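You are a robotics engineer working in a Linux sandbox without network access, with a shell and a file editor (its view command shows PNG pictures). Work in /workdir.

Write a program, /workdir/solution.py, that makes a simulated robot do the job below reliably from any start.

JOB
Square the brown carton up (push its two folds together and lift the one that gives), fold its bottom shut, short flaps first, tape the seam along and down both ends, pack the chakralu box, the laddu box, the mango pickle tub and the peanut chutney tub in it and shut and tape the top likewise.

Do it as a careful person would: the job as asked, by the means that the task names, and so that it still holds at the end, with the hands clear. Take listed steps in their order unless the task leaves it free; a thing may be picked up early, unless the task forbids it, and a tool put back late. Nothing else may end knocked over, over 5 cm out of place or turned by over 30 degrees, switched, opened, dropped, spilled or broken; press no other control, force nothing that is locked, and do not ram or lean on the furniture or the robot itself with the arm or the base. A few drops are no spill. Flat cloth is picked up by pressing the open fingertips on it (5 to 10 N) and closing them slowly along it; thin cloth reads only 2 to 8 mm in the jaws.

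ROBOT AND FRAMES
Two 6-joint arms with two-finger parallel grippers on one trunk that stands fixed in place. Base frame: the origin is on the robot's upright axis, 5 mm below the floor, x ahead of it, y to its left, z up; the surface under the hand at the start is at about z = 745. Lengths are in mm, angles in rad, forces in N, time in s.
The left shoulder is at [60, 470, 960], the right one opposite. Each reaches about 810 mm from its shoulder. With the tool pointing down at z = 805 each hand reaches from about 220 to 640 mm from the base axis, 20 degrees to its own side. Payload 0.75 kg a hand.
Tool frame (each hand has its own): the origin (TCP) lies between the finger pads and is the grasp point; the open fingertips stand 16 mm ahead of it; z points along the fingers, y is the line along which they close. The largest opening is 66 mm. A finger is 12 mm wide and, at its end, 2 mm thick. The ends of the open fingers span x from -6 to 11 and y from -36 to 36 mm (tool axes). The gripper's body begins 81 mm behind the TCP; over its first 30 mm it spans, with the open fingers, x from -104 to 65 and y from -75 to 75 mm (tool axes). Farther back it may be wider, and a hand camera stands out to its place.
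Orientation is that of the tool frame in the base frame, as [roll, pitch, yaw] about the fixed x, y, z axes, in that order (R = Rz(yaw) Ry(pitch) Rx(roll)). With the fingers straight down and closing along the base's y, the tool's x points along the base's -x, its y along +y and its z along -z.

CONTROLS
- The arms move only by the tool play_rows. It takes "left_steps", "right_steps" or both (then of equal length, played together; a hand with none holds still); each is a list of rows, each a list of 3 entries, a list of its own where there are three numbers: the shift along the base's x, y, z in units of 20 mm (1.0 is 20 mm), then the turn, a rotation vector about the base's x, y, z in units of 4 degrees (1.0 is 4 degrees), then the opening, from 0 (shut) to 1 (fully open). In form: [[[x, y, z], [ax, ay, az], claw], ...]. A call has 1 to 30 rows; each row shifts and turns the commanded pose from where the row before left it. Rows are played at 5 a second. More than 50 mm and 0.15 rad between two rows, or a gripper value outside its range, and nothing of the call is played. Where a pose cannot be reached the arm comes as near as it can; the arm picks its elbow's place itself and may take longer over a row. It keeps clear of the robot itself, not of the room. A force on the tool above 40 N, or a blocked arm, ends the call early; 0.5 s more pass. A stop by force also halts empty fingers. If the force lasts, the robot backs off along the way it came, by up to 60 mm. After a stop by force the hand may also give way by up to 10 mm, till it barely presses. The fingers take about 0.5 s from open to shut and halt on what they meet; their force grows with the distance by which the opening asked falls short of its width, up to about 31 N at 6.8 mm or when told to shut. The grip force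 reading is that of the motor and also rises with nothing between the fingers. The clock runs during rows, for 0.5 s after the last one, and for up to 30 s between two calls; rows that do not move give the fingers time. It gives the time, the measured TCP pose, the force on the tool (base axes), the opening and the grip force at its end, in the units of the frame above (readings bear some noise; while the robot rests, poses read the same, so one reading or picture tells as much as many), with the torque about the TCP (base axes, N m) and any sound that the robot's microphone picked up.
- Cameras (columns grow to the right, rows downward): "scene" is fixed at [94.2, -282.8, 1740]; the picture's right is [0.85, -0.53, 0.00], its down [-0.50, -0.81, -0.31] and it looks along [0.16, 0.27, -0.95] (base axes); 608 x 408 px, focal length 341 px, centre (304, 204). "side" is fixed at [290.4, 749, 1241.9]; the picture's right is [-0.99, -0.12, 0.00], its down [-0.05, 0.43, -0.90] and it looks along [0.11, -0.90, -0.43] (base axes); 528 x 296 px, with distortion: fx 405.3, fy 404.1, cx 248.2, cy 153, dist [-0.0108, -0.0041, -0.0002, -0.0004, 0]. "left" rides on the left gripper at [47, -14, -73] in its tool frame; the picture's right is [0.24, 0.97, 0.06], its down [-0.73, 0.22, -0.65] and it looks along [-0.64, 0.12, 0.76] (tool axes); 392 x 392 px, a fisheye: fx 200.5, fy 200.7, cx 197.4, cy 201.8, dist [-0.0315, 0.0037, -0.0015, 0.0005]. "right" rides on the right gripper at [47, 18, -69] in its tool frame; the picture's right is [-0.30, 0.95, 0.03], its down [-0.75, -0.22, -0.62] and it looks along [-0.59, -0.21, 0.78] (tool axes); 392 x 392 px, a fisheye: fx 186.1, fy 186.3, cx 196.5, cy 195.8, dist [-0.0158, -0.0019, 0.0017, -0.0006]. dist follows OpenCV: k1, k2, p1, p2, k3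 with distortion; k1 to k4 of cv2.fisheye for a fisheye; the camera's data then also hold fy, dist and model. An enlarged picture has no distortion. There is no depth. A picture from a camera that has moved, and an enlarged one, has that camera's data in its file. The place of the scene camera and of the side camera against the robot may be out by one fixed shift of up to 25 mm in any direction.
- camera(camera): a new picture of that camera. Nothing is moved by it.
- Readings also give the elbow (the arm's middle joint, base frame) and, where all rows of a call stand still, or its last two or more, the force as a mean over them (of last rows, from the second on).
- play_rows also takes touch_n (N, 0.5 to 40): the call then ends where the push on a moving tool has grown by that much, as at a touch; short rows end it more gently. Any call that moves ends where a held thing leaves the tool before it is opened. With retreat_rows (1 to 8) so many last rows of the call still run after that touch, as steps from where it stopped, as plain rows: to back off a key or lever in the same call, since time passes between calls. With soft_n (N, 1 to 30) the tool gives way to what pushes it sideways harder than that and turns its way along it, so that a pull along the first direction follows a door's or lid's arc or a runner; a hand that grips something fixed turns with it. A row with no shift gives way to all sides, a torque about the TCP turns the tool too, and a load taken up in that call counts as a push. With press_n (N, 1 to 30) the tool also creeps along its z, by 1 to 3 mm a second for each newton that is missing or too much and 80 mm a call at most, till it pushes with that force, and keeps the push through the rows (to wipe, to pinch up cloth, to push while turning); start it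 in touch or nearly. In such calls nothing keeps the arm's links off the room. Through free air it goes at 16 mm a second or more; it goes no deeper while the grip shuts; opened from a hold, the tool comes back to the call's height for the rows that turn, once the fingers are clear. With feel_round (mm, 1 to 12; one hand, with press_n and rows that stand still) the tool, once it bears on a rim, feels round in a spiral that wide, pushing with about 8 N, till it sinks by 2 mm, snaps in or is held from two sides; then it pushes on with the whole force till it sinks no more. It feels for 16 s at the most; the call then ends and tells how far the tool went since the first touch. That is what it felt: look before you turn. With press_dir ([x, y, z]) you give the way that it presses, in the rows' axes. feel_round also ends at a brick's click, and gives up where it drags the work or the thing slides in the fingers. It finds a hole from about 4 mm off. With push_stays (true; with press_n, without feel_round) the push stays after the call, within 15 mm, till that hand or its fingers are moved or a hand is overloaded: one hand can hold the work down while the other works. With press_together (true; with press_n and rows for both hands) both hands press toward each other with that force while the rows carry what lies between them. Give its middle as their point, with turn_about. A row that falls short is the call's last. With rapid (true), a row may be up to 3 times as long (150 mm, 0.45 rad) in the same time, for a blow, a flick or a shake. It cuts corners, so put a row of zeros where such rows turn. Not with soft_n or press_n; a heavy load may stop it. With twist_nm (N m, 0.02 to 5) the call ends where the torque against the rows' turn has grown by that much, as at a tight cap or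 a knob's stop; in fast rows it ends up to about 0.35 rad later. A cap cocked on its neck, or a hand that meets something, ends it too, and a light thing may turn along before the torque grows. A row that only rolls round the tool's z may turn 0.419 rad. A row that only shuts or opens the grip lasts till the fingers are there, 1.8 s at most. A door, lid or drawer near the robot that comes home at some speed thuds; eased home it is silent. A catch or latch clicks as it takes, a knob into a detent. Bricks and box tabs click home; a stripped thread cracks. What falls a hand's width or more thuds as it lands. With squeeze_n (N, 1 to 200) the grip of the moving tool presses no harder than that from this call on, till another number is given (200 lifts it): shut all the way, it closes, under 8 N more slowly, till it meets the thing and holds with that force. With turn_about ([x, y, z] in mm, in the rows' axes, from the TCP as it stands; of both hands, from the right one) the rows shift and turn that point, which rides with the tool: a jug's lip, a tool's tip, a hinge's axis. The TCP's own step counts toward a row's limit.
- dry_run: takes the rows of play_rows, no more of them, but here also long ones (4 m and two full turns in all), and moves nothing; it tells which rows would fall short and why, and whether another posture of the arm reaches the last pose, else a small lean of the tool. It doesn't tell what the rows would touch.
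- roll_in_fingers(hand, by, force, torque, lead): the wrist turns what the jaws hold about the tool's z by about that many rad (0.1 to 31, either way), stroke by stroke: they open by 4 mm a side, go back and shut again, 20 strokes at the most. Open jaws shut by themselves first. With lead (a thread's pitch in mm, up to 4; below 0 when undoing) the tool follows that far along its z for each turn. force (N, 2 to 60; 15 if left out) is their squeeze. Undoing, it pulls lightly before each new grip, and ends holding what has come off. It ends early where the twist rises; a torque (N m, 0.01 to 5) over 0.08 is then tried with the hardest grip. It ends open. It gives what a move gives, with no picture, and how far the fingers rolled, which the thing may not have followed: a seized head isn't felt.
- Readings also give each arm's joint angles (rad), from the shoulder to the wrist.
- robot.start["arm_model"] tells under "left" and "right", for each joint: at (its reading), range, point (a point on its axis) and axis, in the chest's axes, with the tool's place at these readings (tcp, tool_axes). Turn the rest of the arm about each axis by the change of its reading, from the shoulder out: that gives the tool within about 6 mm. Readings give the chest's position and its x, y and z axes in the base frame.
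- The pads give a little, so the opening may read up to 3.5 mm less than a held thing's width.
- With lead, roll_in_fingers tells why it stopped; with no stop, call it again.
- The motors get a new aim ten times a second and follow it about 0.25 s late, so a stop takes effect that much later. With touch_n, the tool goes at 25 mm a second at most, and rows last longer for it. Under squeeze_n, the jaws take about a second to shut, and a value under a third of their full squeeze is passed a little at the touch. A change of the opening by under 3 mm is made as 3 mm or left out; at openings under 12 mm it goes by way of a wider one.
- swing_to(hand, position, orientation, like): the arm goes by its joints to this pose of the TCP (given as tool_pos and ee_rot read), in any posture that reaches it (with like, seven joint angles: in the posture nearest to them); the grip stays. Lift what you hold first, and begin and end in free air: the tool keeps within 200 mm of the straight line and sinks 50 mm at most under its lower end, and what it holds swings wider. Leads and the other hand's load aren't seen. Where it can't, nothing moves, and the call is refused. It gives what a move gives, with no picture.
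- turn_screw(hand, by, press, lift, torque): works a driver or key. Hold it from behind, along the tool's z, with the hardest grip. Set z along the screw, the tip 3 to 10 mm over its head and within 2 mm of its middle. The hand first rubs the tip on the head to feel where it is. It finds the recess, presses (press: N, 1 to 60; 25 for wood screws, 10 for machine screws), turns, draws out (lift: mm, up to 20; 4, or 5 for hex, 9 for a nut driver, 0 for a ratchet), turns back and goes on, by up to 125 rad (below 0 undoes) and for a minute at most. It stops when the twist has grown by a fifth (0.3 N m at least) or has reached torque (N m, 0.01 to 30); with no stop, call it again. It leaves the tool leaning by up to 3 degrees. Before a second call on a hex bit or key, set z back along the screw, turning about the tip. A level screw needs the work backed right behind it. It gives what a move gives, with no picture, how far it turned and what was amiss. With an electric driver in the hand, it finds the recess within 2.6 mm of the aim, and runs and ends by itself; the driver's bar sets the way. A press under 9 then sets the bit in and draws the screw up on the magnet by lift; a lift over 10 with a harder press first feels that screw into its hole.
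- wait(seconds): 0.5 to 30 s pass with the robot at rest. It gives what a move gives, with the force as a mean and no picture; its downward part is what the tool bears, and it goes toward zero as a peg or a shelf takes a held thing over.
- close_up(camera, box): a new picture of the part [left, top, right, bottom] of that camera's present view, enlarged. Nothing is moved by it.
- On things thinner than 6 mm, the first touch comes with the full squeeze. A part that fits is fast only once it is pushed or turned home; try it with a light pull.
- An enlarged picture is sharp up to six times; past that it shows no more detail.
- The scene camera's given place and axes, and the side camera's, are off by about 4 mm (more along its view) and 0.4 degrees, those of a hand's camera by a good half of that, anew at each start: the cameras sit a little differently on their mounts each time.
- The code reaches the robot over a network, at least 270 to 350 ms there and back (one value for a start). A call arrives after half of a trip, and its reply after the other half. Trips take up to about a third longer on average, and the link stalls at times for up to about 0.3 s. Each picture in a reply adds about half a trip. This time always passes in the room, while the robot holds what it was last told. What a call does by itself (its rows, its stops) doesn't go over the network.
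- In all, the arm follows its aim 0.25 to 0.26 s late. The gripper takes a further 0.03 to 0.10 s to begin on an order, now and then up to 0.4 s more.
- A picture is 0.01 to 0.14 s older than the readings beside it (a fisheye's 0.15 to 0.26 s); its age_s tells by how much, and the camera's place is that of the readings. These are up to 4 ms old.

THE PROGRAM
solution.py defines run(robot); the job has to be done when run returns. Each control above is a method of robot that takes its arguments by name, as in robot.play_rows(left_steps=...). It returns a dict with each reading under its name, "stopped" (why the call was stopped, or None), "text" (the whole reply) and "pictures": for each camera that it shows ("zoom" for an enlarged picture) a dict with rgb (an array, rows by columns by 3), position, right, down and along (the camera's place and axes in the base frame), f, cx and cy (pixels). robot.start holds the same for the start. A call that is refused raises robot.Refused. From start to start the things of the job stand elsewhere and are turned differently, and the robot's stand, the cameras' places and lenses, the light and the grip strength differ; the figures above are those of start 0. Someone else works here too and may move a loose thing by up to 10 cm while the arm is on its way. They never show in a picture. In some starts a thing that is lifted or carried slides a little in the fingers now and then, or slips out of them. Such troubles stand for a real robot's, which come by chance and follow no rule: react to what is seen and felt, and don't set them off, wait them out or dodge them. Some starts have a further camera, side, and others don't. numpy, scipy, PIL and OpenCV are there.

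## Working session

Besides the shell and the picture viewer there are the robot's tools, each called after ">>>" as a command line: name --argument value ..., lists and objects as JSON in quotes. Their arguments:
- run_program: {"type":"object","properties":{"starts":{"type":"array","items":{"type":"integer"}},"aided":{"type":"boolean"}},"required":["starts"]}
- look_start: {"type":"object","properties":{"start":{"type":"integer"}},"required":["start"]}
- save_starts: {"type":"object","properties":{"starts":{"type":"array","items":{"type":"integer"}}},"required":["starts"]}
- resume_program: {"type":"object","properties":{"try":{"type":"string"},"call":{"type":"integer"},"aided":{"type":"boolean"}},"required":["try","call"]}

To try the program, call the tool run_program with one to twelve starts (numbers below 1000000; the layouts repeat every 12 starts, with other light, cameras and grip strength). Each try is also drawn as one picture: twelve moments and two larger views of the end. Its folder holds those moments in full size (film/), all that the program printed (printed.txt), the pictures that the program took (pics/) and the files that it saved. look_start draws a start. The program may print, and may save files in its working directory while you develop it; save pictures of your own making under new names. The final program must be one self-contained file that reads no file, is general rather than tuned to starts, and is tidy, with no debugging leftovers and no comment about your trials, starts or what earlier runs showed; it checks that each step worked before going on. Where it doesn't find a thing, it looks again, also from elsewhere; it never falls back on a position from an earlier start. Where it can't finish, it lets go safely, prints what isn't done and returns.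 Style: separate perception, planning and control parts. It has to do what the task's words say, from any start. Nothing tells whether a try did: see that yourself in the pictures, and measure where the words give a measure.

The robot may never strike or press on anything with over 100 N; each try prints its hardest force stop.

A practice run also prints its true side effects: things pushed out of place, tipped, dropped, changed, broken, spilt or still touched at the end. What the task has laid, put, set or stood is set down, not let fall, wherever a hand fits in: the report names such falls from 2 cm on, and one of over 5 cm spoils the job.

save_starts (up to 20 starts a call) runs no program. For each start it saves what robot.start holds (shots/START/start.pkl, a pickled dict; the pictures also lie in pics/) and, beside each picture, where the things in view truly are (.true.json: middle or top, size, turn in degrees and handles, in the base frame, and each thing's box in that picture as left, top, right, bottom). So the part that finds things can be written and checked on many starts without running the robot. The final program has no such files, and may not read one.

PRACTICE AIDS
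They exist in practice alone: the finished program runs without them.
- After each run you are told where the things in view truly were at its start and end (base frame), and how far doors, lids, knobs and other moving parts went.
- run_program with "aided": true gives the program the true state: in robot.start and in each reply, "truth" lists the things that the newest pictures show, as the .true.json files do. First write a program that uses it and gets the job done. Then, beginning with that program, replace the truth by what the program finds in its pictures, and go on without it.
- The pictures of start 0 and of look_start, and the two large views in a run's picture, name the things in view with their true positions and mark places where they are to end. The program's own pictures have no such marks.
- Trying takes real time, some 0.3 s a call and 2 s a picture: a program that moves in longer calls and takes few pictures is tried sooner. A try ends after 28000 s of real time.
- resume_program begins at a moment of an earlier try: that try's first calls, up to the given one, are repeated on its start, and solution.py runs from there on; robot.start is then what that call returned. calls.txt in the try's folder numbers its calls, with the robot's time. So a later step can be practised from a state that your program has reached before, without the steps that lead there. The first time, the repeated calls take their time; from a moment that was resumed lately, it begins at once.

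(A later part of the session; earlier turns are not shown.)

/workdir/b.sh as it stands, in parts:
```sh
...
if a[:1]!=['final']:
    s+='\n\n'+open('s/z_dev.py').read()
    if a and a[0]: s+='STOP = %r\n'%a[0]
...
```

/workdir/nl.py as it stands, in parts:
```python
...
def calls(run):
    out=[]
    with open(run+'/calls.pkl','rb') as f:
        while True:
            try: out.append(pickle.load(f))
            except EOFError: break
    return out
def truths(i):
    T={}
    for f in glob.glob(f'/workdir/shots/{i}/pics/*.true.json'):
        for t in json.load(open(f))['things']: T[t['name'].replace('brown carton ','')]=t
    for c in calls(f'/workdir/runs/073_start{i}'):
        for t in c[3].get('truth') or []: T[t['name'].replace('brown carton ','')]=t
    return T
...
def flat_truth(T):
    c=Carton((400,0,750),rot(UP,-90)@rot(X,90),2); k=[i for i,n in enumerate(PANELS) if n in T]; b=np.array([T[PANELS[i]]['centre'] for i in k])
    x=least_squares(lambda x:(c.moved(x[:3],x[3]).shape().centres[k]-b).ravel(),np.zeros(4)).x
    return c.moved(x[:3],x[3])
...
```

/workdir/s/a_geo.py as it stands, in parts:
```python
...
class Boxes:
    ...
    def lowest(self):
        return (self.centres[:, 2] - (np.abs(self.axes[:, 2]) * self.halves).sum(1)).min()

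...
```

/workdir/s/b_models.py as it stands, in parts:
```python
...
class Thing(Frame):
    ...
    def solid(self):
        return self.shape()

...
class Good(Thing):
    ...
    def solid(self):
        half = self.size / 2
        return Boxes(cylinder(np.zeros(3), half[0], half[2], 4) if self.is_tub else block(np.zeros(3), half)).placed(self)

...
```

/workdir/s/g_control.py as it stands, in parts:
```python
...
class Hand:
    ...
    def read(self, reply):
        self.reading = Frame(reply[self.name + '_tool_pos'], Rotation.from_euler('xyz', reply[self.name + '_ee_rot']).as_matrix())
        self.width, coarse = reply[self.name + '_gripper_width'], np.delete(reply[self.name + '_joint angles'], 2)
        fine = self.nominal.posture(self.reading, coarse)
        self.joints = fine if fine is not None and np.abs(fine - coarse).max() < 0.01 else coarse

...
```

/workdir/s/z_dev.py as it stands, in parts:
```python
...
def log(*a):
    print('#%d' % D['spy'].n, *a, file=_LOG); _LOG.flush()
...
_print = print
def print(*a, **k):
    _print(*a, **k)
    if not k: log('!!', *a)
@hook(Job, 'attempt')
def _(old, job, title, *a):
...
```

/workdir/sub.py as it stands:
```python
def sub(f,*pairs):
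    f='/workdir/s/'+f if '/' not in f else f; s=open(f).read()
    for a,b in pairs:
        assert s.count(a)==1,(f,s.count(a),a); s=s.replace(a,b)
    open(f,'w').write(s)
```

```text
Trying to square the carton up: the tape gun was not seen under the hand.
Trying to square the carton up: the tape gun was not seen under the hand.
Trying to square the carton up: the tape gun was not seen under the hand.
Trying to square the carton up: the tape gun was not seen under the hand.
Not done: square the carton up; fold the bottom's short flaps; fold the bottom's far flap; fold the bottom's near flap; tape the bottom; turn the carton over; pack the chakralu box; pack the laddu box; pack the mango pickle tub; pack the peanut chutney tub; fold the top's short flaps; fold the top's far flap; fold the top's near flap; tape the top; put the tape gun back.

start 3: the program ran to its end; ended at 507 s after 216 calls; force stops 5, the hardest at 54 N; side effects: none; picture: runs/085_start3/film.png
truly, at the start (base frame, mm): brown carton middle [403.0, -88.0, 738.0], turned -111.0 degrees; chakralu box middle [324.0, 263.0, 754.0], turned -19.0 degrees; brown carton inside top [361.0, -72.0, 815.0], turned -111.0 degrees; laddu box middle [302.0, -395.0, 753.0], turned -170.0 degrees; mango pickle tub middle [227.0, -347.0, 755.0], turned -100.0 degrees; peanut chutney tub middle [530.0, 184.0, 755.0], turned -77.0 degrees; brown carton left bottom flap middle [336.0, -25.0, 744.0], turned to 0.0 degrees (shut 90.0, open 0.0); brown carton front bottom flap middle [320.0, -56.0, 738.0], turned to 0.0 degrees (shut 90.0, open 0.0); brown carton left wall middle [415.0, -55.0, 744.0], turned to 2.0 degrees (shut 90.0, open 0.0); brown carton left top flap middle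 [495.0, -86.0, 744.0], turned to 0.0 degrees (shut 90.0, open 0.0); brown carton back top flap middle [432.0, -260.0, 747.0], turned to 0.0 degrees (shut 90.0, open 0.0); brown carton back wall middle [349.0, -228.0, 747.0], turned to 178.0 degrees (shut 90.0, open 0.0); brown carton front top flap middle [486.0, -120.0, 738.0], turned to 0.0 degrees (shut 90.0, open 0.0); red tape gun middle [537.0, -444.0, 765.0], turned 44.0 degrees; brown carton back bottom flap middle [266.0, -196.0, 747.0], turned to 0.0 degrees (shut 90.0, open 0.0); brown carton right bottom flap middle [257.0, -231.0, 741.0], turned to -0.0 degrees (shut 90.0, open 0.0)
truly, at the end (base frame, mm): brown carton middle [403.0, -88.0, 738.0], turned -111.0 degrees; chakralu box middle [324.0, 263.0, 754.0], turned -19.0 degrees; brown carton inside top [361.0, -72.0, 815.0], turned -111.0 degrees; laddu box middle [382.0, -441.0, 753.0], turned -170.0 degrees; mango pickle tub middle [227.0, -347.0, 755.0], turned -100.0 degrees; peanut chutney tub middle [530.0, 184.0, 755.0], turned -77.0 degrees; brown carton right wall middle [336.0, -261.0, 741.0], turned to 2.0 degrees (shut 90.0, open 0.0); brown carton right bottom flap middle [257.0, -231.0, 741.0], turned to -0.0 degrees (shut 90.0, open 0.0); brown carton right top flap middle [416.0, -291.0, 741.0], turned to -0.0 degrees (shut 90.0, open 0.0); brown carton back wall middle [349.0, -228.0, 747.0], turned to 178.0 degrees (shut 90.0, open 0.0); brown carton back bottom flap middle [266.0, -196.0, 747.0], turned to 0.0 degrees (shut 90.0, open 0.0)
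truly, parts that move: brown carton left bottom flap turns from 90 (shut) to 0 (open) degrees: 0 at the start, 0 to 0 on the way, 0 at the end; brown carton front bottom flap turns from 90 (shut) to 0 (open) degrees: 0 at the start, 0 to 0 on the way, 0 at the end; brown carton left wall turns from 90 (shut) to 0 (open) degrees: 2 at the start, 2 to 2 on the way, 2 at the end; brown carton left top flap turns from 90 (shut) to 0 (open) degrees: 0 at the start, 0 to 0 on the way, 0 at the end; brown carton back top flap turns from 90 (shut) to 0 (open) degrees: 0 at the start, 0 to 0 on the way, 0 at the end; brown carton back wall turns from 90 (shut) to 0 (open) degrees: 178 at the start, 178 to 178 on the way, 178 at the end; brown carton front top flap turns from 90 (shut) to 0 (open) degrees: 0 at the start, 0 to 0 on the way, 0 at the end; brown carton back bottom flap turns from 90 (shut) to 0 (open) degrees: 0 at the start, 0 to 0 on the way, 0 at the end
Trying to square the carton up: stopped in row 16 (right hand): the force on the tool passed its limit at 54 N (the readings are from after the stop); the commanded pose is now the measured one.
Trying to square the carton up: stopped in row 16 (right hand): the force on the tool passed its limit at 52 N (the readings are from after the stop); the commanded pose is now the measured one.
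Trying to square the carton up: stopped in row 16 (right hand): the force on the tool passed its limit at 49 N (the readings are from after the stop); the commanded pose is now the measured one.
Trying to square the carton up: stopped in row 16 (right hand): the force on the tool passed its limit at 50 N (the readings are from after the stop); the commanded pose is now the measured one.
Trying to square the carton up: stopped in row 16 (right hand): the force on the tool passed its limit at 48 N (the readings are from after the stop); the commanded pose is now the measured one.
Not done: square the carton up; fold the bottom's short flaps; fold the bottom's far flap; fold the bottom's near flap; tape the bottom; turn the carton over; pack the chakralu box; pack the laddu box; pack the mango pickle tub; pack the peanut chutney tub; fold the top's short flaps; fold the top's far flap; fold the top's near flap; tape the top; put the tape gun back.

start 4: the program ran to its end; ended at 2297 s after 838 calls; force stops 0; side effects: none; picture: runs/085_start4/film.png
truly, at the start (base frame, mm): brown carton middle [389.0, 53.0, 740.0], turned -73.0 degrees; chakralu box middle [255.0, 243.0, 757.0], turned 15.0 degrees; brown carton inside top [346.0, 40.0, 817.0], turned -73.0 degrees; laddu box middle [404.0, 298.0, 756.0], turned -2.0 degrees; mango pickle tub middle [225.0, -286.0, 758.0], turned -56.0 degrees; peanut chutney tub middle [243.0, -365.0, 758.0], turned -86.0 degrees; brown carton left wall middle [379.0, 87.0, 747.0], turned to 2.0 degrees (shut 90.0, open 0.0); brown carton left top flap middle [460.0, 112.0, 747.0], turned to 0.0 degrees (shut 90.0, open 0.0); brown carton back bottom flap middle [348.0, -116.0, 749.0], turned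 to 0.0 degrees (shut 90.0, open 0.0); brown carton left bottom flap middle [297.0, 62.0, 747.0], turned to 0.0 degrees (shut 90.0, open 0.0); brown carton back wall middle [433.0, -90.0, 749.0], turned to 178.0 degrees (shut 90.0, open 0.0); brown carton front top flap middle [474.0, 79.0, 740.0], turned to 0.0 degrees (shut 90.0, open 0.0); brown carton front bottom flap middle [304.0, 27.0, 740.0], turned to 0.0 degrees (shut 90.0, open 0.0); brown carton back top flap middle [518.0, -64.0, 749.0], turned to 0.0 degrees (shut 90.0, open 0.0); brown carton right top flap middle [524.0, -99.0, 743.0], turned to -0.0 degrees (shut 90.0, open 0.0); carton leaflet middle [726.0, 27.0, 871.0], turned -88.0 degrees
truly, at the end (base frame, mm): brown carton middle [441.0, 41.0, 791.0], turned -59.0 degrees; chakralu box middle [437.0, -41.0, 765.0], turned -150.0 degrees; brown carton inside top [375.0, 2.0, 746.0], turned -59.0 degrees; laddu box middle [370.0, 73.0, 764.0], turned -149.0 degrees; mango pickle tub middle [404.0, 24.0, 761.0], turned -179.0 degrees; peanut chutney tub middle [348.0, -8.0, 761.0], turned -29.0 degrees
truly, parts that move: brown carton left wall turns from 90 (shut) to 0 (open) degrees: 2 at the start, 2 to 135 on the way, 88.2 at the end; brown carton left top flap turns from 90 (shut) to 0 (open) degrees: 0 at the start, -0.6 to 131.7 on the way, 89.7 at the end; brown carton back bottom flap turns from 90 (shut) to 0 (open) degrees: 0 at the start, 0 to 90.4 on the way, 90 at the end; brown carton left bottom flap turns from 90 (shut) to 0 (open) degrees: 0 at the start, 0 to 133.3 on the way, 89.7 at the end; brown carton back wall turns from 90 (shut) to 0 (open) degrees: 178 at the start, 45 to 178 on the way, 91.8 at the end; brown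 carton front top flap turns from 90 (shut) to 0 (open) degrees: 0 at the start, -2.1 to 90.4 on the way, 89.9 at the end; brown carton front bottom flap turns from 90 (shut) to 0 (open) degrees: 0 at the start, -0.6 to 90.3 on the way, 90 at the end; brown carton back top flap turns from 90 (shut) to 0 (open) degrees: 0 at the start, -0.2 to 90.3 on the way, 90 at the end
Trying to square the carton up: the carton has sprung back.
Trying to tape the bottom: no tape was heard to come off the roll.
Trying to fold the top's far flap: a pose is out of reach of the right hand.
Trying to fold the top's far flap: a pose is out of reach of the right hand.
Trying to tape the top: no tape was heard to come off the roll.
Trying to tape the top: the left hand has no room or reach for clasping.
Trying to tape the top: the left hand has no room or reach for clasping.
Trying to tape the top: the left hand has no room or reach for clasping.
Trying to tape the top: the left hand has no room or reach for clasping.
Not done: tape the top; put the tape gun back.

start 5: the program ran to its end; ended at 2149 s after 766 calls; force stops 0; side effects: none; picture: runs/085_start5/film.png
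truly, at the start (base frame, mm): chakralu box middle [428.0, 282.0, 758.0], turned -16.0 degrees; brown carton inside top [422.0, 76.0, 817.0], turned -80.0 degrees; laddu box middle [561.0, 305.0, 757.0], turned 19.0 degrees; mango pickle tub middle [372.0, -268.0, 757.0], turned -38.0 degrees; peanut chutney tub middle [465.0, -295.0, 757.0], turned -96.0 degrees; brown carton back bottom flap middle [404.0, -79.0, 749.0], turned to 0.0 degrees (shut 90.0, open 0.0); brown carton right bottom flap middle [413.0, -113.0, 742.0], turned to -0.0 degrees (shut 90.0, open 0.0); brown carton back wall middle [491.0, -65.0, 749.0], turned to 178.0 degrees (shut 90.0, open 0.0); brown carton right wall middle [497.0, -100.0, 742.0], turned to 2.0 degrees (shut 90.0, open 0.0); brown carton front bottom flap middle [379.0, 68.0, 740.0], turned to 0.0 degrees (shut 90.0, open 0.0); brown carton left bottom flap middle [377.0, 104.0, 746.0], turned to 0.0 degrees (shut 90.0, open 0.0); brown carton back top flap middle [579.0, -50.0, 749.0], turned to 0.0 degrees (shut 90.0, open 0.0); brown carton left wall middle [461.0, 118.0, 746.0], turned to 2.0 degrees (shut 90.0, open 0.0); brown carton front top flap middle [554.0, 98.0, 740.0], turned to 0.0 degrees (shut 90.0, open 0.0); brown carton left top flap middle [544.0, 132.0, 746.0], turned to 0.0 degrees (shut 90.0, open 0.0)
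truly, at the end (base frame, mm): brown carton middle [475.0, -16.0, 790.0], turned -55.0 degrees; chakralu box middle [478.0, -101.0, 765.0], turned 34.0 degrees; brown carton inside top [412.0, -60.0, 746.0], turned -55.0 degrees; laddu box middle [400.0, 15.0, 764.0], turned 36.0 degrees; mango pickle tub middle [444.0, -35.0, 761.0], turned -67.0 degrees; peanut chutney tub middle [383.0, -75.0, 761.0], turned 86.0 degrees
truly, parts that move: brown carton back bottom flap turns from 90 (shut) to 0 (open) degrees: 0 at the start, 0 to 90.6 on the way, 90 at the end; brown carton right bottom flap turns from 90 (shut) to 0 (open) degrees: -0 at the start, -0 to 131.2 on the way, 89.7 at the end; brown carton back wall turns from 90 (shut) to 0 (open) degrees: 178 at the start, 45 to 178 on the way, 90 at the end; brown carton right wall turns from 90 (shut) to 0 (open) degrees: 2 at the start, 2 to 135 on the way, 90 at the end; brown carton front bottom flap turns from 90 (shut) to 0 (open) degrees: 0 at the start, -1 to 90.4 on the way, 90 at the end; brown carton left bottom flap turns from 90 (shut) to 0 (open) degrees: 0 at the start, 0 to 130.3 on the way, 89.7 at the end; brown carton back top flap turns from 90 (shut) to 0 (open) degrees: 0 at the start, -0.4 to 90.4 on the way, 90.3 at the end; brown carton left wall turns from 90 (shut) to 0 (open) degrees: 2 at the start, 2 to 135 on the way, 90 at the end
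Trying to square the carton up: the carton has sprung back.
The carton is packed and taped.

start 6: the program ran to its end; ended at 576 s after 251 calls; force stops 3, the hardest at 44 N; side effects: none; picture: runs/085_start6/film.png
truly, at the start (base frame, mm): brown carton middle [452.0, 68.0, 746.0], turned -113.0 degrees; chakralu box middle [493.0, 277.0, 765.0], turned -174.0 degrees; brown carton inside top [411.0, 85.0, 823.0], turned -113.0 degrees; laddu box middle [307.0, 266.0, 763.0], turned -167.0 degrees; mango pickle tub middle [349.0, -254.0, 764.0], turned -78.0 degrees; peanut chutney tub middle [306.0, -375.0, 764.0], turned -58.0 degrees; brown carton right bottom flap middle [302.0, -69.0, 749.0], turned to -0.0 degrees (shut 90.0, open 0.0); brown carton back wall middle [394.0, -70.0, 755.0], turned to 178.0 degrees (shut 90.0, open 0.0); brown carton left bottom flap middle [388.0, 133.0, 752.0], turned to 0.0 degrees (shut 90.0, open 0.0); brown carton back bottom flap middle [312.0, -36.0, 755.0], turned to 0.0 degrees (shut 90.0, open 0.0); brown carton front bottom flap middle [371.0, 102.0, 746.0], turned to 0.0 degrees (shut 90.0, open 0.0); brown carton back top flap middle [476.0, -105.0, 755.0], turned to 0.0 degrees (shut 90.0, open 0.0); brown carton left wall middle [466.0, 100.0, 752.0], turned to 2.0 degrees (shut 90.0, open 0.0); brown carton left top flap middle [544.0, 67.0, 752.0], turned to 0.0 degrees (shut 90.0, open 0.0); brown carton front top flap middle [534.0, 33.0, 746.0], turned to 0.0 degrees (shut 90.0, open 0.0); red tape gun middle [550.0, -310.0, 773.0], turned 48.0 degrees
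truly, at the end (base frame, mm): brown carton middle [431.0, 16.0, 746.0], turned -110.0 degrees; chakralu box middle [492.0, 370.0, 765.0], turned -174.0 degrees; brown carton inside top [389.0, 31.0, 823.0], turned -110.0 degrees; laddu box middle [307.0, 266.0, 763.0], turned -167.0 degrees; mango pickle tub middle [395.0, -330.0, 764.0], turned -78.0 degrees; peanut chutney tub middle [306.0, -375.0, 764.0], turned -58.0 degrees
truly, parts that move: brown carton right bottom flap turns from 90 (shut) to 0 (open) degrees: -0 at the start, -0 to -0 on the way, -0 at the end; brown carton back wall turns from 90 (shut) to 0 (open) degrees: 178 at the start, 178 to 178 on the way, 178 at the end; brown carton left bottom flap turns from 90 (shut) to 0 (open) degrees: 0 at the start, 0 to 0 on the way, 0 at the end; brown carton back bottom flap turns from 90 (shut) to 0 (open) degrees: 0 at the start, 0 to 0 on the way, 0 at the end; brown carton front bottom flap turns from 90 (shut) to 0 (open) degrees: 0 at the start, 0 to 0.2 on the way, 0.2 at the end; brown carton back top flap turns from 90 (shut) to 0 (open) degrees: 0 at the start, 0 to 0 on the way, 0 at the end; brown carton left wall turns from 90 (shut) to 0 (open) degrees: 2 at the start, 2 to 2 on the way, 2 at the end; brown carton left top flap turns from 90 (shut) to 0 (open) degrees: 0 at the start, 0 to 0 on the way, 0 at the end
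Trying to square the carton up: stopped in row 15 (right hand): the force on the tool passed its limit at 40 N (the readings are from after the stop); the commanded pose is now the measured one.
Trying to square the carton up: the folds did not part.
Trying to square the carton up: stopped in row 15 (right hand): the force on the tool passed its limit at 44 N (the readings are from after the stop); the commanded pose is now the measured one.
Trying to square the carton up: the carton has sprung back.
Trying to square the carton up: stopped in row 15 (right hand): the force on the tool passed its limit at 42 N (the readings are from after the stop); the commanded pose is now the measured one.
Not done: square the carton up; fold the bottom's short flaps; fold the bottom's far flap; fold the bottom's near flap; tape the bottom; turn the carton over; pack the chakralu box; pack the laddu box; pack the mango pickle tub; pack the peanut chutney tub; fold the top's short flaps; fold the top's far flap; fold the top's near flap; tape the top; put the tape gun back.

start 7: the program ran to its end; ended at 1108 s after 438 calls; force stops 8, the hardest at 56 N; side effects: parcel gun is still touched; picture: runs/085_start7/film.png
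truly, at the start (base frame, mm): brown carton middle [339.0, 80.0, 740.0], turned -84.0 degrees; chakralu box middle [352.0, 273.0, 757.0], turned 14.0 degrees; brown carton inside top [295.0, 76.0, 817.0], turned -84.0 degrees; laddu box middle [308.0, -376.0, 756.0], turned 166.0 degrees; mango pickle tub middle [484.0, 275.0, 758.0], turned -62.0 degrees; peanut chutney tub middle [468.0, -323.0, 758.0], turned -86.0 degrees; brown carton left wall middle [336.0, 115.0, 747.0], turned to 2.0 degrees (shut 90.0, open 0.0); brown carton left bottom flap middle [251.0, 107.0, 747.0], turned to 0.0 degrees (shut 90.0, open 0.0); brown carton left top flap middle [420.0, 124.0, 747.0], turned to 0.0 degrees (shut 90.0, open 0.0); brown carton back bottom flap middle [266.0, -78.0, 749.0], turned to 0.0 degrees (shut 90.0, open 0.0); brown carton front bottom flap middle [251.0, 71.0, 740.0], turned to 0.0 degrees (shut 90.0, open 0.0); brown carton front top flap middle [428.0, 89.0, 740.0], turned to 0.0 degrees (shut 90.0, open 0.0); brown carton back wall middle [354.0, -69.0, 749.0], turned to 178.0 degrees (shut 90.0, open 0.0); brown carton back top flap middle [443.0, -60.0, 749.0], turned to 0.0 degrees (shut 90.0, open 0.0)
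truly, at the end (base frame, mm): brown carton middle [354.0, -103.0, 865.0], turned -53.0 degrees; chakralu box middle [398.0, 354.0, 757.0], turned 13.0 degrees; brown carton inside top [415.0, -57.0, 909.0], turned -53.0 degrees; laddu box middle [308.0, -376.0, 756.0], turned 166.0 degrees; mango pickle tub middle [484.0, 275.0, 758.0], turned -62.0 degrees; peanut chutney tub middle [468.0, -325.0, 758.0], turned -87.0 degrees; red tape gun middle [185.0, -512.0, 989.0], turned 112.0 degrees
truly, parts that move: brown carton left wall turns from 90 (shut) to 0 (open) degrees: 2 at the start, 2 to 135 on the way, 89.1 at the end; brown carton left bottom flap turns from 90 (shut) to 0 (open) degrees: 0 at the start, 0 to 133.1 on the way, 87.8 at the end; brown carton left top flap turns from 90 (shut) to 0 (open) degrees: 0 at the start, 0 to 0.1 on the way, 0.1 at the end; brown carton back bottom flap turns from 90 (shut) to 0 (open) degrees: 0 at the start, 0 to 90.6 on the way, 52.4 at the end; brown carton front bottom flap turns from 90 (shut) to 0 (open) degrees: 0 at the start, -1.5 to 90.3 on the way, 53.1 at the end; brown carton front top flap turns from 90 (shut) to 0 (open) degrees: 0 at the start, -1.7 to 1.6 on the way, 0.8 at the end; brown carton back wall turns from 90 (shut) to 0 (open) degrees: 178 at the start, 45 to 178 on the way, 90.9 at the end; brown carton back top flap turns from 90 (shut) to 0 (open) degrees: 0 at the start, -0.9 to 5.2 on the way, 1.6 at the end
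Trying to square the carton up: the carton has sprung back.
Trying to square the carton up: the carton has sprung back.
Trying to square the carton up: the carton has sprung back.
Trying to tape the bottom: there is no free way for the right arm.
Trying to tape the bottom: stopped in row 1 (right hand): the force on the tool passed its limit at 40 N (the readings are from after the stop); the commanded pose is now the measured one.
Trying to tape the bottom: stopped in row 21 (right hand): the arm was blocked; the commanded pose is now the measured one.
Trying to tape the bottom: stopped in row 6 (right hand): the force on the tool passed its limit at 56 N (the readings are from after the stop); the commanded pose is now the measured one.
Trying to tape the bottom: stopped in row 4 (right hand): the force on the tool passed its limit at 40 N (the readings are from after the stop); the commanded pose is now the measured one.
Trying to let go: stopped in row 4 (right hand): the force on the tool passed its limit at 44 N (the readings are from after the stop); the commanded pose is now the measured one.
Trying to let go: stopped in row 5 (right hand): the force on the tool passed its limit at 45 N (the readings are from after the stop); the commanded pose is now the measured one.
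Trying to let go: stopped in row 4 (right hand): the force on the tool passed its limit at 45 N (the readings are from after the stop); the commanded pose is now the measured one.
Trying to let go: stopped in row 4 (right hand): the force on the tool passed its limit at 46 N (the readings are from after the stop); the commanded pose is now the measured one.
Trying to let go: stopped in row 4 (right hand): the force on the tool passed its limit at 49 N (the readings are from after the stop); the commanded pose is now the measured one.
Not done: tape the bottom; turn the carton over; pack the chakralu box; pack the laddu box; pack the mango pickle tub; pack the peanut chutney tub; fold the top's short flaps; fold the top's far flap; fold the top's near flap; tape the top; put the tape gun back.

start 8: the program ran to its end; ended at 1198 s after 506 calls; force stops 1, the hardest at 54 N; side effects: pc pickle on the floor; parcel back bottom is still touched; picture: runs/085_start8/film.png
truly, at the start (base frame, mm): chakralu box middle [411.0, 295.0, 750.0], turned -8.0 degrees; brown carton inside top [355.0, 38.0, 809.0], turned -87.0 degrees; laddu box middle [504.0, 370.0, 749.0], turned -25.0 degrees; mango pickle tub middle [329.0, -281.0, 750.0], turned -72.0 degrees; peanut chutney tub middle [447.0, -258.0, 750.0], turned -67.0 degrees; brown carton back bottom flap middle [317.0, -114.0, 742.0], turned to 0.0 degrees (shut 90.0, open 0.0); brown carton left wall middle [397.0, 75.0, 739.0], turned to 2.0 degrees (shut 90.0, open 0.0); brown carton left bottom flap middle [313.0, 71.0, 739.0], turned to 0.0 degrees (shut 90.0, open 0.0); brown carton back wall middle [406.0, -110.0, 742.0], turned to 178.0 degrees (shut 90.0, open 0.0);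 brown carton right wall middle [408.0, -145.0, 735.0], turned to 2.0 degrees (shut 90.0, open 0.0); brown carton left top flap middle [482.0, 79.0, 739.0], turned to 0.0 degrees (shut 90.0, open 0.0); brown carton front bottom flap middle [310.0, 36.0, 733.0], turned to 0.0 degrees (shut 90.0, open 0.0); brown carton back top flap middle [495.0, -105.0, 742.0], turned to 0.0 degrees (shut 90.0, open 0.0); brown carton front top flap middle [488.0, 44.0, 733.0], turned to 0.0 degrees (shut 90.0, open 0.0)
truly, at the end (base frame, mm): brown carton middle [411.0, -370.0, 866.0], turned 151.0 degrees; chakralu box middle [368.0, 374.0, 750.0], turned -8.0 degrees; brown carton inside top [354.0, -390.0, 801.0], turned 151.0 degrees; laddu box middle [504.0, 370.0, 749.0], turned -25.0 degrees; mango pickle tub middle [-144.0, -759.0, 10.0], turned 178.0 degrees; peanut chutney tub middle [496.0, -335.0, 750.0], turned -67.0 degrees; brown carton right bottom flap middle [229.0, -366.0, 888.0], turned to 1.2 degrees (shut 90.0, open 0.0); brown carton front bottom flap middle [365.0, -445.0, 861.0], turned to 10.4 degrees (shut 90.0, open 0.0); brown carton back bottom flap middle [251.0, -384.0, 792.0], turned to 0.8 degrees (shut 90.0, open 0.0); brown carton right wall middle [270.0, -292.0, 888.0], turned to 60.2 degrees (shut 90.0, open 0.0); brown carton left bottom flap middle [395.0, -458.0, 768.0], turned to -2.6 degrees (shut 90.0, open 0.0); brown carton back wall middle [294.0, -306.0, 791.0], turned to 119.8 degrees (shut 90.0, open 0.0); brown carton right top flap middle [311.0, -217.0, 887.0], turned to 0.1 degrees (shut 90.0, open 0.0); brown carton left wall middle [435.0, -384.0, 769.0], turned to 60.2 degrees (shut 90.0, open 0.0); brown carton front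 top flap middle [454.0, -292.0, 864.0], turned to 0.5 degrees (shut 90.0, open 0.0); brown carton back top flap middle [336.0, -228.0, 790.0], turned to 0.4 degrees (shut 90.0, open 0.0)
truly, parts that move: brown carton back bottom flap turns from 90 (shut) to 0 (open) degrees: 0 at the start, -1.3 to 0.9 on the way, 0.8 at the end; brown carton left wall turns from 90 (shut) to 0 (open) degrees: 2 at the start, 2 to 135 on the way, 60.2 at the end; brown carton left bottom flap turns from 90 (shut) to 0 (open) degrees: 0 at the start, -2.7 to 1.4 on the way, -2.6 at the end; brown carton back wall turns from 90 (shut) to 0 (open) degrees: 178 at the start, 45 to 178 on the way, 119.8 at the end; brown carton right wall turns from 90 (shut) to 0 (open) degrees: 2 at the start, 2 to 135 on the way, 60.2 at the end; brown carton left top flap turns from 90 (shut) to 0 (open) degrees: 0 at the start, 0 to 1.3 on the way, 1.1 at the end; brown carton front bottom flap turns from 90 (shut) to 0 (open) degrees: 0 at the start, 0 to 25.1 on the way, 10.4 at the end; brown carton back top flap turns from 90 (shut) to 0 (open) degrees: 0 at the start, 0 to 0.5 on the way, 0.4 at the end
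Trying to fold the bottom's short flaps: the right hand has no room or reach for clasping.
Trying to fold the bottom's short flaps: stopped in row 4 (right hand): the force on the tool passed its limit at 54 N (the readings are from after the stop); the commanded pose is now the measured one.
Trying to fold the bottom's short flaps: the carton is nowhere to be seen.
Trying to fold the bottom's short flaps: the carton is nowhere to be seen.
Trying to fold the bottom's short flaps: the carton is nowhere to be seen.
Not done: fold the bottom's short flaps; fold the bottom's far flap; fold the bottom's near flap; tape the bottom; turn the carton over; pack the chakralu box; pack the laddu box; pack the mango pickle tub; pack the peanut chutney tub; fold the top's short flaps; fold the top's far flap; fold the top's near flap; tape the top; put the tape gun back.

start 9: the program ran to its end; ended at 575 s after 252 calls; force stops 4, the hardest at 54 N; side effects: none; picture: runs/085_start9/film.png
truly, at the start (base frame, mm): brown carton middle [337.0, 58.0, 737.0], turned -89.0 degrees; chakralu box middle [312.0, 256.0, 755.0], turned 34.0 degrees; brown carton inside top [293.0, 57.0, 813.0], turned -89.0 degrees; laddu box middle [430.0, 250.0, 754.0], turned 27.0 degrees; mango pickle tub middle [353.0, -395.0, 754.0], turned -113.0 degrees; peanut chutney tub middle [242.0, -296.0, 754.0], turned -69.0 degrees; brown carton left top flap middle [421.0, 95.0, 743.0], turned to 0.0 degrees (shut 90.0, open 0.0); brown carton left wall middle [336.0, 93.0, 743.0], turned to 2.0 degrees (shut 90.0, open 0.0); brown carton back wall middle [341.0, -92.0, 746.0], turned to 178.0 degrees (shut 90.0, open 0.0); brown carton back top flap middle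 [430.0, -90.0, 746.0], turned to 0.0 degrees (shut 90.0, open 0.0); brown carton front top flap middle [426.0, 60.0, 737.0], turned to 0.0 degrees (shut 90.0, open 0.0); brown carton back bottom flap middle [252.0, -94.0, 746.0], turned to 0.0 degrees (shut 90.0, open 0.0); brown carton left bottom flap middle [252.0, 91.0, 743.0], turned to 0.0 degrees (shut 90.0, open 0.0); brown carton front bottom flap middle [248.0, 56.0, 737.0], turned to 0.0 degrees (shut 90.0, open 0.0); red tape gun middle [560.0, -366.0, 764.0], turned -45.0 degrees; carton leaflet middle [732.0, -4.0, 867.0], turned -89.0 degrees
truly, at the end (base frame, mm): brown carton middle [340.0, 12.0, 737.0], turned -88.0 degrees; chakralu box middle [313.0, 377.0, 755.0], turned 34.0 degrees; brown carton inside top [296.0, 11.0, 813.0], turned -88.0 degrees; laddu box middle [430.0, 250.0, 754.0], turned 27.0 degrees; mango pickle tub middle [353.0, -395.0, 754.0], turned -113.0 degrees; peanut chutney tub middle [242.0, -296.0, 754.0], turned -69.0 degrees
truly, parts that move: brown carton left top flap turns from 90 (shut) to 0 (open) degrees: 0 at the start, 0 to 0 on the way, 0 at the end; brown carton left wall turns from 90 (shut) to 0 (open) degrees: 2 at the start, 2 to 2 on the way, 2 at the end; brown carton back wall turns from 90 (shut) to 0 (open) degrees: 178 at the start, 178 to 178 on the way, 178 at the end; brown carton back top flap turns from 90 (shut) to 0 (open) degrees: 0 at the start, 0 to 0 on the way, 0 at the end; brown carton front top flap turns from 90 (shut) to 0 (open) degrees: 0 at the start, 0 to 0 on the way, 0 at the end; brown carton back bottom flap turns from 90 (shut) to 0 (open) degrees: 0 at the start, 0 to 0 on the way, 0 at the end; brown carton left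 bottom flap turns from 90 (shut) to 0 (open) degrees: 0 at the start, 0 to 0 on the way, 0 at the end; brown carton front bottom flap turns from 90 (shut) to 0 (open) degrees: 0 at the start, 0 to 0 on the way, 0 at the end
Trying to square the carton up: the carton has sprung back.
Trying to square the carton up: stopped in row 14 (right hand): the force on the tool passed its limit at 48 N (the readings are from after the stop); the commanded pose is now the measured one.
Trying to square the carton up: stopped in row 14 (right hand): the force on the tool passed its limit at 49 N (the readings are from after the stop); the commanded pose is now the measured one.
Trying to square the carton up: stopped in row 14 (right hand): the force on the tool passed its limit at 54 N (the readings are from after the stop); the commanded pose is now the measured one.
Trying to square the carton up: stopped in row 14 (right hand): the force on the tool passed its limit at 45 N (the readings are from after the stop); the commanded pose is now the measured one.
Not done: square the carton up; fold the bottom's short flaps; fold the bottom's far flap; fold the bottom's near flap; tape the bottom; turn the carton over; pack the chakralu box; pack the laddu box; pack the mango pickle tub; pack the peanut chutney tub; fold the top's short flaps; fold the top's far flap; fold the top's near flap; tape the top; put the tape gun back.

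start 10: the program ran to its end; ended at 453 s after 224 calls; force stops 0; side effects: none; picture: runs/085_start10/film.png
truly, at the start (base frame, mm): chakralu box middle [413.0, 253.0, 756.0], turned 13.0 degrees; brown carton inside top [387.0, -11.0, 816.0], turned -82.0 degrees; laddu box middle [531.0, 275.0, 755.0], turned 45.0 degrees; mango pickle tub middle [351.0, -387.0, 757.0], turned -74.0 degrees; peanut chutney tub middle [430.0, -307.0, 757.0], turned -84.0 degrees; brown carton left bottom flap middle [342.0, 18.0, 746.0], turned to 0.0 degrees (shut 90.0, open 0.0); brown carton left wall middle [426.0, 31.0, 746.0], turned to 2.0 degrees (shut 90.0, open 0.0); brown carton front bottom flap middle [343.0, -17.0, 739.0], turned to 0.0 degrees (shut 90.0, open 0.0); brown carton back bottom flap middle [365.0, -165.0, 748.0], turned to 0.0 degrees (shut 90.0, open 0.0); brown carton left top flap middle [510.0, 43.0, 746.0], turned to 0.0 degrees (shut 90.0, open 0.0); brown carton right bottom flap middle [374.0, -200.0, 742.0], turned to -0.0 degrees (shut 90.0, open 0.0); brown carton front top flap middle [519.0, 9.0, 739.0], turned to 0.0 degrees (shut 90.0, open 0.0); brown carton back wall middle [453.0, -152.0, 748.0], turned to 178.0 degrees (shut 90.0, open 0.0); brown carton right wall middle [458.0, -187.0, 742.0], turned to 2.0 degrees (shut 90.0, open 0.0); brown carton back top flap middle [541.0, -139.0, 748.0], turned to 0.0 degrees (shut 90.0, open 0.0); brown carton right top flap middle [542.0, -175.0, 742.0], turned to -0.0 degrees (shut 90.0, open 0.0)
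truly, at the end (base frame, mm): chakralu box middle [413.0, 253.0, 756.0], turned 13.0 degrees; brown carton inside top [387.0, -11.0, 816.0], turned -82.0 degrees; laddu box middle [531.0, 275.0, 755.0], turned 45.0 degrees; mango pickle tub middle [351.0, -387.0, 757.0], turned -74.0 degrees; peanut chutney tub middle [469.0, -393.0, 757.0], turned -84.0 degrees
truly, parts that move: brown carton left bottom flap turns from 90 (shut) to 0 (open) degrees: 0 at the start, 0 to 0 on the way, 0 at the end; brown carton left wall turns from 90 (shut) to 0 (open) degrees: 2 at the start, 2 to 2 on the way, 2 at the end; brown carton front bottom flap turns from 90 (shut) to 0 (open) degrees: 0 at the start, 0 to 0 on the way, 0 at the end; brown carton back bottom flap turns from 90 (shut) to 0 (open) degrees: 0 at the start, 0 to 0 on the way, 0 at the end; brown carton left top flap turns from 90 (shut) to 0 (open) degrees: 0 at the start, 0 to 0 on the way, 0 at the end; brown carton right bottom flap turns from 90 (shut) to 0 (open) degrees: -0 at the start, -0 to -0 on the way, -0 at the end; brown carton front top flap turns from 90 (shut) to 0 (open) degrees: 0 at the start, 0 to 0 on the way, 0 at the end; brown carton back wall turns from 90 (shut) to 0 (open) degrees: 178 at the start, 178 to 178 on the way, 178 at the end
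Trying to square the carton up: the jaws missed the peanut chutney tub.
Trying to square the carton up: the jaws missed the peanut chutney tub.
Trying to square the carton up: the jaws missed the peanut chutney tub.
Trying to square the carton up: the jaws missed the peanut chutney tub.
Trying to square the carton up: the jaws missed the peanut chutney tub.
Not done: square the carton up; fold the bottom's short flaps; fold the bottom's far flap; fold the bottom's near flap; tape the bottom; turn the carton over; pack the chakralu box; pack the laddu box; pack the mango pickle tub; pack the peanut chutney tub; fold the top's short flaps; fold the top's far flap; fold the top's near flap; tape the top; put the tape gun back.

start 23: the program ran to its end; ended at 997 s after 388 calls; force stops 8, the hardest at 40 N; side effects: parcel gun is still touched; picture: runs/085_start23/film.png
truly, at the start (base frame, mm): brown carton middle [446.0, 51.0, 744.0], turned -79.0 degrees; chakralu box middle [569.0, 262.0, 762.0], turned -157.0 degrees; brown carton inside top [402.0, 43.0, 820.0], turned -79.0 degrees; laddu box middle [435.0, 315.0, 760.0], turned -155.0 degrees; mango pickle tub middle [531.0, -264.0, 761.0], turned -56.0 degrees; peanut chutney tub middle [350.0, -313.0, 761.0], turned -83.0 degrees; brown carton back bottom flap middle [386.0, -113.0, 753.0], turned to 0.0 degrees (shut 90.0, open 0.0); brown carton back wall middle [474.0, -96.0, 753.0], turned to 178.0 degrees (shut 90.0, open 0.0); brown carton front bottom flap middle [359.0, 35.0, 744.0], turned to 0.0 degrees (shut 90.0, open 0.0); brown carton left bottom flap middle [356.0, 70.0, 750.0], turned to 0.0 degrees (shut 90.0, open 0.0); brown carton back top flap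 middle [561.0, -80.0, 753.0], turned to 0.0 degrees (shut 90.0, open 0.0); brown carton left wall middle [440.0, 85.0, 750.0], turned to 2.0 degrees (shut 90.0, open 0.0); brown carton front top flap middle [533.0, 67.0, 744.0], turned to 0.0 degrees (shut 90.0, open 0.0); brown carton left top flap middle [523.0, 101.0, 750.0], turned to 0.0 degrees (shut 90.0, open 0.0); red tape gun middle [482.0, -432.0, 771.0], turned -3.0 degrees
truly, at the end (base frame, mm): brown carton middle [346.0, -98.0, 868.0], turned -56.0 degrees; chakralu box middle [569.0, 262.0, 762.0], turned -157.0 degrees; brown carton inside top [410.0, -55.0, 913.0], turned -56.0 degrees; laddu box middle [435.0, 315.0, 760.0], turned -155.0 degrees; mango pickle tub middle [594.0, -265.0, 761.0], turned -56.0 degrees; peanut chutney tub middle [350.0, -313.0, 761.0], turned -83.0 degrees; red tape gun middle [350.0, 200.0, 942.0], turned -26.0 degrees; brown carton left wall middle [348.0, 38.0, 868.0], turned to 90.0 degrees (shut 90.0, open 0.0); brown carton left bottom flap middle [369.0, 6.0, 915.0], turned to 90.0 degrees (shut 90.0, open 0.0); brown carton left top flap middle [348.0, 38.0, 783.0], turned to 0.0 degrees (shut 90.0, open 0.0); brown carton back bottom flap middle [442.0, -34.0, 919.0], turned to 90.3 degrees (shut 90.0, open 0.0); brown carton back wall middle [474.0, -13.0, 868.0], turned to 90.0 degrees (shut 90.0, open 0.0); brown carton front bottom flap middle [378.0, -77.0, 919.0], turned to 90.3 degrees (shut 90.0, open 0.0); brown carton back top flap middle [473.0, -13.0, 779.0], turned to 1.0 degrees (shut 90.0, open 0.0); brown carton front top flap middle [347.0, -98.0, 779.0], turned to 0.8 degrees (shut 90.0, open 0.0); brown carton right bottom flap middle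 [451.0, -117.0, 915.0], turned to 90.0 degrees (shut 90.0, open 0.0)
truly, parts that move: brown carton back bottom flap turns from 90 (shut) to 0 (open) degrees: 0 at the start, 0 to 90.6 on the way, 90.3 at the end; brown carton back wall turns from 90 (shut) to 0 (open) degrees: 178 at the start, 45 to 178 on the way, 90 at the end; brown carton front bottom flap turns from 90 (shut) to 0 (open) degrees: 0 at the start, -0.7 to 90.3 on the way, 90.3 at the end; brown carton left bottom flap turns from 90 (shut) to 0 (open) degrees: 0 at the start, 0 to 129 on the way, 90 at the end; brown carton back top flap turns from 90 (shut) to 0 (open) degrees: 0 at the start, -1.3 to 3.6 on the way, 1 at the end; brown carton left wall turns from 90 (shut) to 0 (open) degrees: 2 at the start, 2 to 135 on the way, 90 at the end; brown carton front top flap turns from 90 (shut) to 0 (open) degrees: 0 at the start, -0.4 to 1.8 on the way, 0.8 at the end; brown carton left top flap turns from 90 (shut) to 0 (open) degrees: 0 at the start, 0 to 0 on the way, 0 at the end
Trying to tape the bottom: stopped in row 8 (right hand): the force on the tool passed its limit at 40 N (the readings are from after the stop); the commanded pose is now the measured one.
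Trying to tape the bottom: stopped in row 6 (right hand): the force on the tool passed its limit at 40 N (the readings are from after the stop); the commanded pose is now the measured one.
Trying to tape the bottom: stopped in row 7 (right hand): the arm was blocked; the commanded pose is now the measured one.
Trying to tape the bottom: stopped in row 5 (right hand): the force on the tool passed its limit at 40 N (the readings are from after the stop); the commanded pose is now the measured one.
Trying to tape the bottom: stopped in row 6 (right hand): the arm was blocked; the commanded pose is now the measured one.
Trying to let go: stopped in row 5 (right hand): the force on the tool passed its limit at 40 N (the readings are from after the stop); the commanded pose is now the measured one.
Trying to let go: stopped in row 5 (right hand): the force on the tool passed its limit at 40 N (the readings are from after the stop); the commanded pose is now the measured one.
Trying to let go: stopped in row 4 (right hand): the force on the tool passed its limit at 40 N (the readings are from after the stop); the commanded pose is now the measured one.
Trying to let go: stopped in row 5 (right hand): the force on the tool passed its limit at 40 N (the readings are from after the stop); the commanded pose is now the measured one.
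Trying to let go: stopped in row 3 (right hand): the force on the tool passed its limit at 40 N (the readings are from after the stop); the commanded pose is now the measured one.
Not done: tape the bottom; turn the carton over; pack the chakralu box; pack the laddu box; pack the mango pickle tub; pack the peanut chutney tub; fold the top's short flaps; fold the top's far flap; fold the top's near flap; tape the top; put the tape gun back.
```

```bash
cd /workdir
python3 - <<'E'
from sub import sub
sub('z_dev.py',('''    _print(*a, **k)
    if not k: log('!!', *a)
''','''    if k: return _print(*a, **k)
    log('!!', *a)
    if not a[0].startswith('Trying'): _print(a[0][:45])
'''))
E
for s in 0 1 3 9 5; do echo S$s; grep -E "conv|table|feel|level" runs/085_start$s/log.txt | head -4 | cut -c1-420; done
```

```text
S0
  -0.    4.3   2.   -2.6  -0.1   0.1   0. ] table 742.4
#152  at ['feel', 'hover', 'level'] l  0.35 r  0.35
#153      feel l [-1.3 -3.1  2.5] F6 w0 r [-3.   0.1 11.5] F4 w0 | c [358. -87. 751.] -93 90 tip -0 sk 2 [0, 0, 0, 0]
#163  at ['feel', 'hover', 'level'] l  0.35 r  0.35
S1
  -0.3  -1.5   3.4   0.6   0.1   0.1  -0. ] table 733.1
#149  at ['feel', 'hover', 'level'] l  0.35 r  0.34
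#150      feel l [ 0.5 -4.5  2. ] F6 w0 r [-2.4 -0.1  8.4] F1 w0 | c [396.  -6. 742.] -104 90 tip 0 sk 2 [0, -1, 0, 0]
#161  at ['feel', 'hover', 'level'] l  0.35 r  0.34
S3
   0.4   0.2   4.2  -2.8  -0.   -0.2  -0. ] table 736.8
#123   conv [ 1.9 -2.   1.9] -0.20663251519319203
#156  at ['feel', 'hover', 'level'] l  0.11 r  0.35
#157      feel l [ 0.4 -2.4  3. ] F10 w0 r [-0.3  0.3  5.2] F2 w0 | c [ 378. -160.  744.] -111 90 tip 0 sk 2 [-1, 0, 0, 0]
S9
  -0.1  -3.3  -0.7   2.8   0.3   0.   -0. ] table 733.4
#155  at ['feel', 'hover', 'level'] l  0.35 r  0.35
#156      feel l [-2.1 -1.4  1.2] F27 w0 r [-0.4 -0.1  5.1] F36 w0 | c [339. -17. 741.] -89 90 tip 0 sk 2 [0, -1, 0, 0]
#158      level l [ 0.6  0.8 -0.5] F7 w0 r [-0.3  1.2 -0.1] F9 w0 | c [339. -17. 741.] -89 90 tip 0 sk 2 [0, -1, 0, 0]
S5
  -0.4   1.2   2.7   0.1  -0.1   0.4   0. ] table 739.4
#153  at ['feel', 'hover', 'level'] l  0.35 r {'peanut': 7} 0.24
#154      feel l [-2.4 -4.   0.5] F26 w0 r [-0.  -1.2  3.2] F24 w0 | c [479.   9. 744.] -81 90 tip -0 sk 2 [0, 0, 0, 0]
#156      level l [-1.  -0.4 -1.1] F12 w0 r [-0.6  0.9  0.2] F11 w0 | c [479.   9. 744.] -81 90 tip -0 sk 2 [0, 0, 0, 0]
```

```bash
cd /workdir; cat > tq.py <<'E'
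# tq.py RUN A B [hand]: per call: joints, tool, force, rows
from nl import *
run=glob.glob(f'/workdir/runs/{sys.argv[1]}')[0]; a,b=map(int,sys.argv[2:4]); h={'l':'left','r':'right'}[(sys.argv[4:] or 'r')[0]]
for n,name,kw,r in calls(run):
    if a<=n<=b and h+'_tool_pos' in r:
        rows=kw.get(h+'_steps'); d=np.sum([x[0] for x in rows],0)*20 if rows else ''
        print(n,name[:5],len(rows or []),d,'->',np.round(r[h+'_tool_pos']),'q',np.degrees(np.delete(r[h+'_joint angles'],2)).round(),'F',np.round(r[h+'_ft_force']),'w%.0f'%r[h+'_gripper_width'],(r.get('stopped') or '')[:18],r.get('heard') or '')
        if '-v' in sys.argv and rows: print(np.array([x[0] for x in rows]).T*20)
E
python3 tq.py 085_start0 150 155 r; python3 tq.py 085_start0 153 153 r -v; python3 tq.py 085_start3 155 158 r;  python3 tq.py 085_start9 154 157 r; grep -E "see carton|conv" runs/085_start0/log.txt | head -3 | cut -c1-200; python3 - <<'E'
from nl import *
for i in range(12):
    c=flat_truth(truths(i)); import re
    t=open(f'runs/085_start{i if i<11 else 23}/log.txt').read(); print(i,'%.1f'%c.solid().lowest(),re.findall('table ([0-9.]+)',t),re.findall(r'feel (l.*?) \|',t)[:2])
E
```

```text
150 play_ 0  -> [ 184. -542. 1002.] q [-30. -50. 140.   0.  80.  -0.] F [ 7. -2.  3.] w66  
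151 play_ 20 [ 149.6  246.9 -185.5] -> [ 329. -296.  814.] q [ 16.  11. 137.  54.  34. -33.] F [-6. -3.  4.] w0  
153 play_ 15 [ -7.8  -1.1 -75.5] -> [ 325. -292.  758.] q [ 17.  23. 137.  72.  30. -55.] F [-2.  1.  3.] w0 stopped in row 15  
154 play_ 0  -> [ 325. -292.  758.] q [ 17.  23. 137.  72.  30. -55.] F [-2.  0.  3.] w0  
155 swing 0  -> [ 325. -292.  758.] q [ 17.  23. 137.  72.  30. -55.] F [-1.  1.  3.] w0  
153 play_ 15 [ -7.8  -1.1 -75.5] -> [ 325. -292.  758.] q [ 17.  23. 137.  72.  30. -55.] F [-2.  1.  3.] w0 stopped in row 15  
[[-3.4 -2.8 -0.7 -0.3 -0.3 -0.2  0.4  1.1  1.8  1.6 -1.1 -0.9 -1.  -1.  -1. ]
 [-0.8 -0.7 -0.   0.1  0.1  0.1  0.3  0.5  0.8  0.7 -0.5 -0.4 -0.4 -0.4 -0.4]
 [-7.3 -6.9 -5.9 -5.7 -5.7 -5.7 -5.5 -5.3 -5.1 -5.2 -3.5 -3.4 -3.4 -3.4 -3.4]]
155 play_ 18 [ 129.5  182.7 -189.3] -> [ 313. -359.  814.] q [  5.   5. 148.  64.  29. -31.] F [ 1. -1.  4.] w0  
157 play_ 16 [ -0.8  -0.2 -72.2] -> [ 313. -357.  750.] q [  5.  21. 148.  96.  26. -67.] F [-0.  1.  2.] w0 stopped in row 16  
158 play_ 0  -> [ 313. -357.  750.] q [  5.  21. 148.  96.  26. -67.] F [-0.  0.  2.] w0  
154 play_ 22 [ 148.   323.  -191.8] -> [ 329. -224.  814.] q [ 27.  17. 128.  53.  37. -20.] F [-6. -3.  4.] w0  
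156 play_ 14 [ -4.7   0.1 -75.9] -> [ 329. -219.  750.] q [ 28.  29. 127.  70.  32. -41.] F [-12. -13.  31.] w0  
157 play_ 7 [ 4.6  3.  23.3] -> [ 330. -218.  761.] q [ 28.  27. 127.  66.  32. -35.] F [-5. -2.  5.] w0  
#7   see carton NOT FOUND [100, 202] r40
#8   see carton [370.9 -90.3 755.1] -93.2 roll 90 skew 5 [163, 204] r150
0 745.0 ['742.4'] ['l [-1.3 -3.1  2.5] F6 w0 r [-3.   0.1 11.5] F4 w0', 'l [-1.4 -3.2  2.3] F6 w0 r [ 0.1 -0.3 10. ] F7 w0']
1 736.2 ['733.1'] ['l [ 0.5 -4.5  2. ] F6 w0 r [-2.4 -0.1  8.4] F1 w0', 'l [-1.1 -2.   2. ] F6 w0 r [0.9 0.4 6.8] F2 w0']
2 741.1 ['737.4'] []
3 736.3 ['736.8'] ['l [ 0.4 -2.4  3. ] F10 w0 r [-0.3  0.3  5.2] F2 w0', 'l [ 0.2 -1.9  2.7] F10 w0 r [ 1.6 -1.6  4.4] F7 w0']
4 738.5 ['735.8'] ['l [-2.  -2.4  1.5] F32 w0 r [ 0.6 -0.3  5.7] F28 w0', 'l [-2.2 -2.3  1.7] F24 w0 r [ 0.3 -0.9  6.3] F34 w0']
5 738.1 ['739.4'] ['l [-2.4 -4.   0.5] F26 w0 r [-0.  -1.2  3.2] F24 w0', 'l [-1.1 -3.2  0.8] F22 w0 r [-1.4 -0.9  3.9] F24 w0']
6 744.3 ['744.7'] ['l [ 0.4 -3.6  1.2] F5 w0 r [-0.4 -2.4  4.9] F3 w0', 'l [-0.9 -3.4  0.8] F19 w0 r [ 3.5 -2.   3.1] F35 w0']
7 738.5 ['738.9'] ['l [-3.9 -3.3  0.2] F25 w0 r [ 0.9 -2.1  2.8] F31 w0', 'l [-2.7 -1.9  0.6] F21 w0 r [-0.2 -2.4  3.5] F35 w0']
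8 731.1 ['733.0'] ['l [-1.8 -1.  -0.7] F27 w0 r [ 2.3 -5.3 -5.5] F14 w0']
9 735.0 ['733.4'] ['l [-2.1 -1.4  1.2] F27 w0 r [-0.4 -0.1  5.1] F36 w0', 'l [-1.3 -3.   1.4] F11 w0 r [-4.3 -1.   7.8] F8 w8']
10 737.6 ['732.8'] []
11 742.1 ['741.7'] ['l [-1.3 -2.8  0.7] F21 w0 r [-0.7 -2.1  2.6] F24 w0']
```

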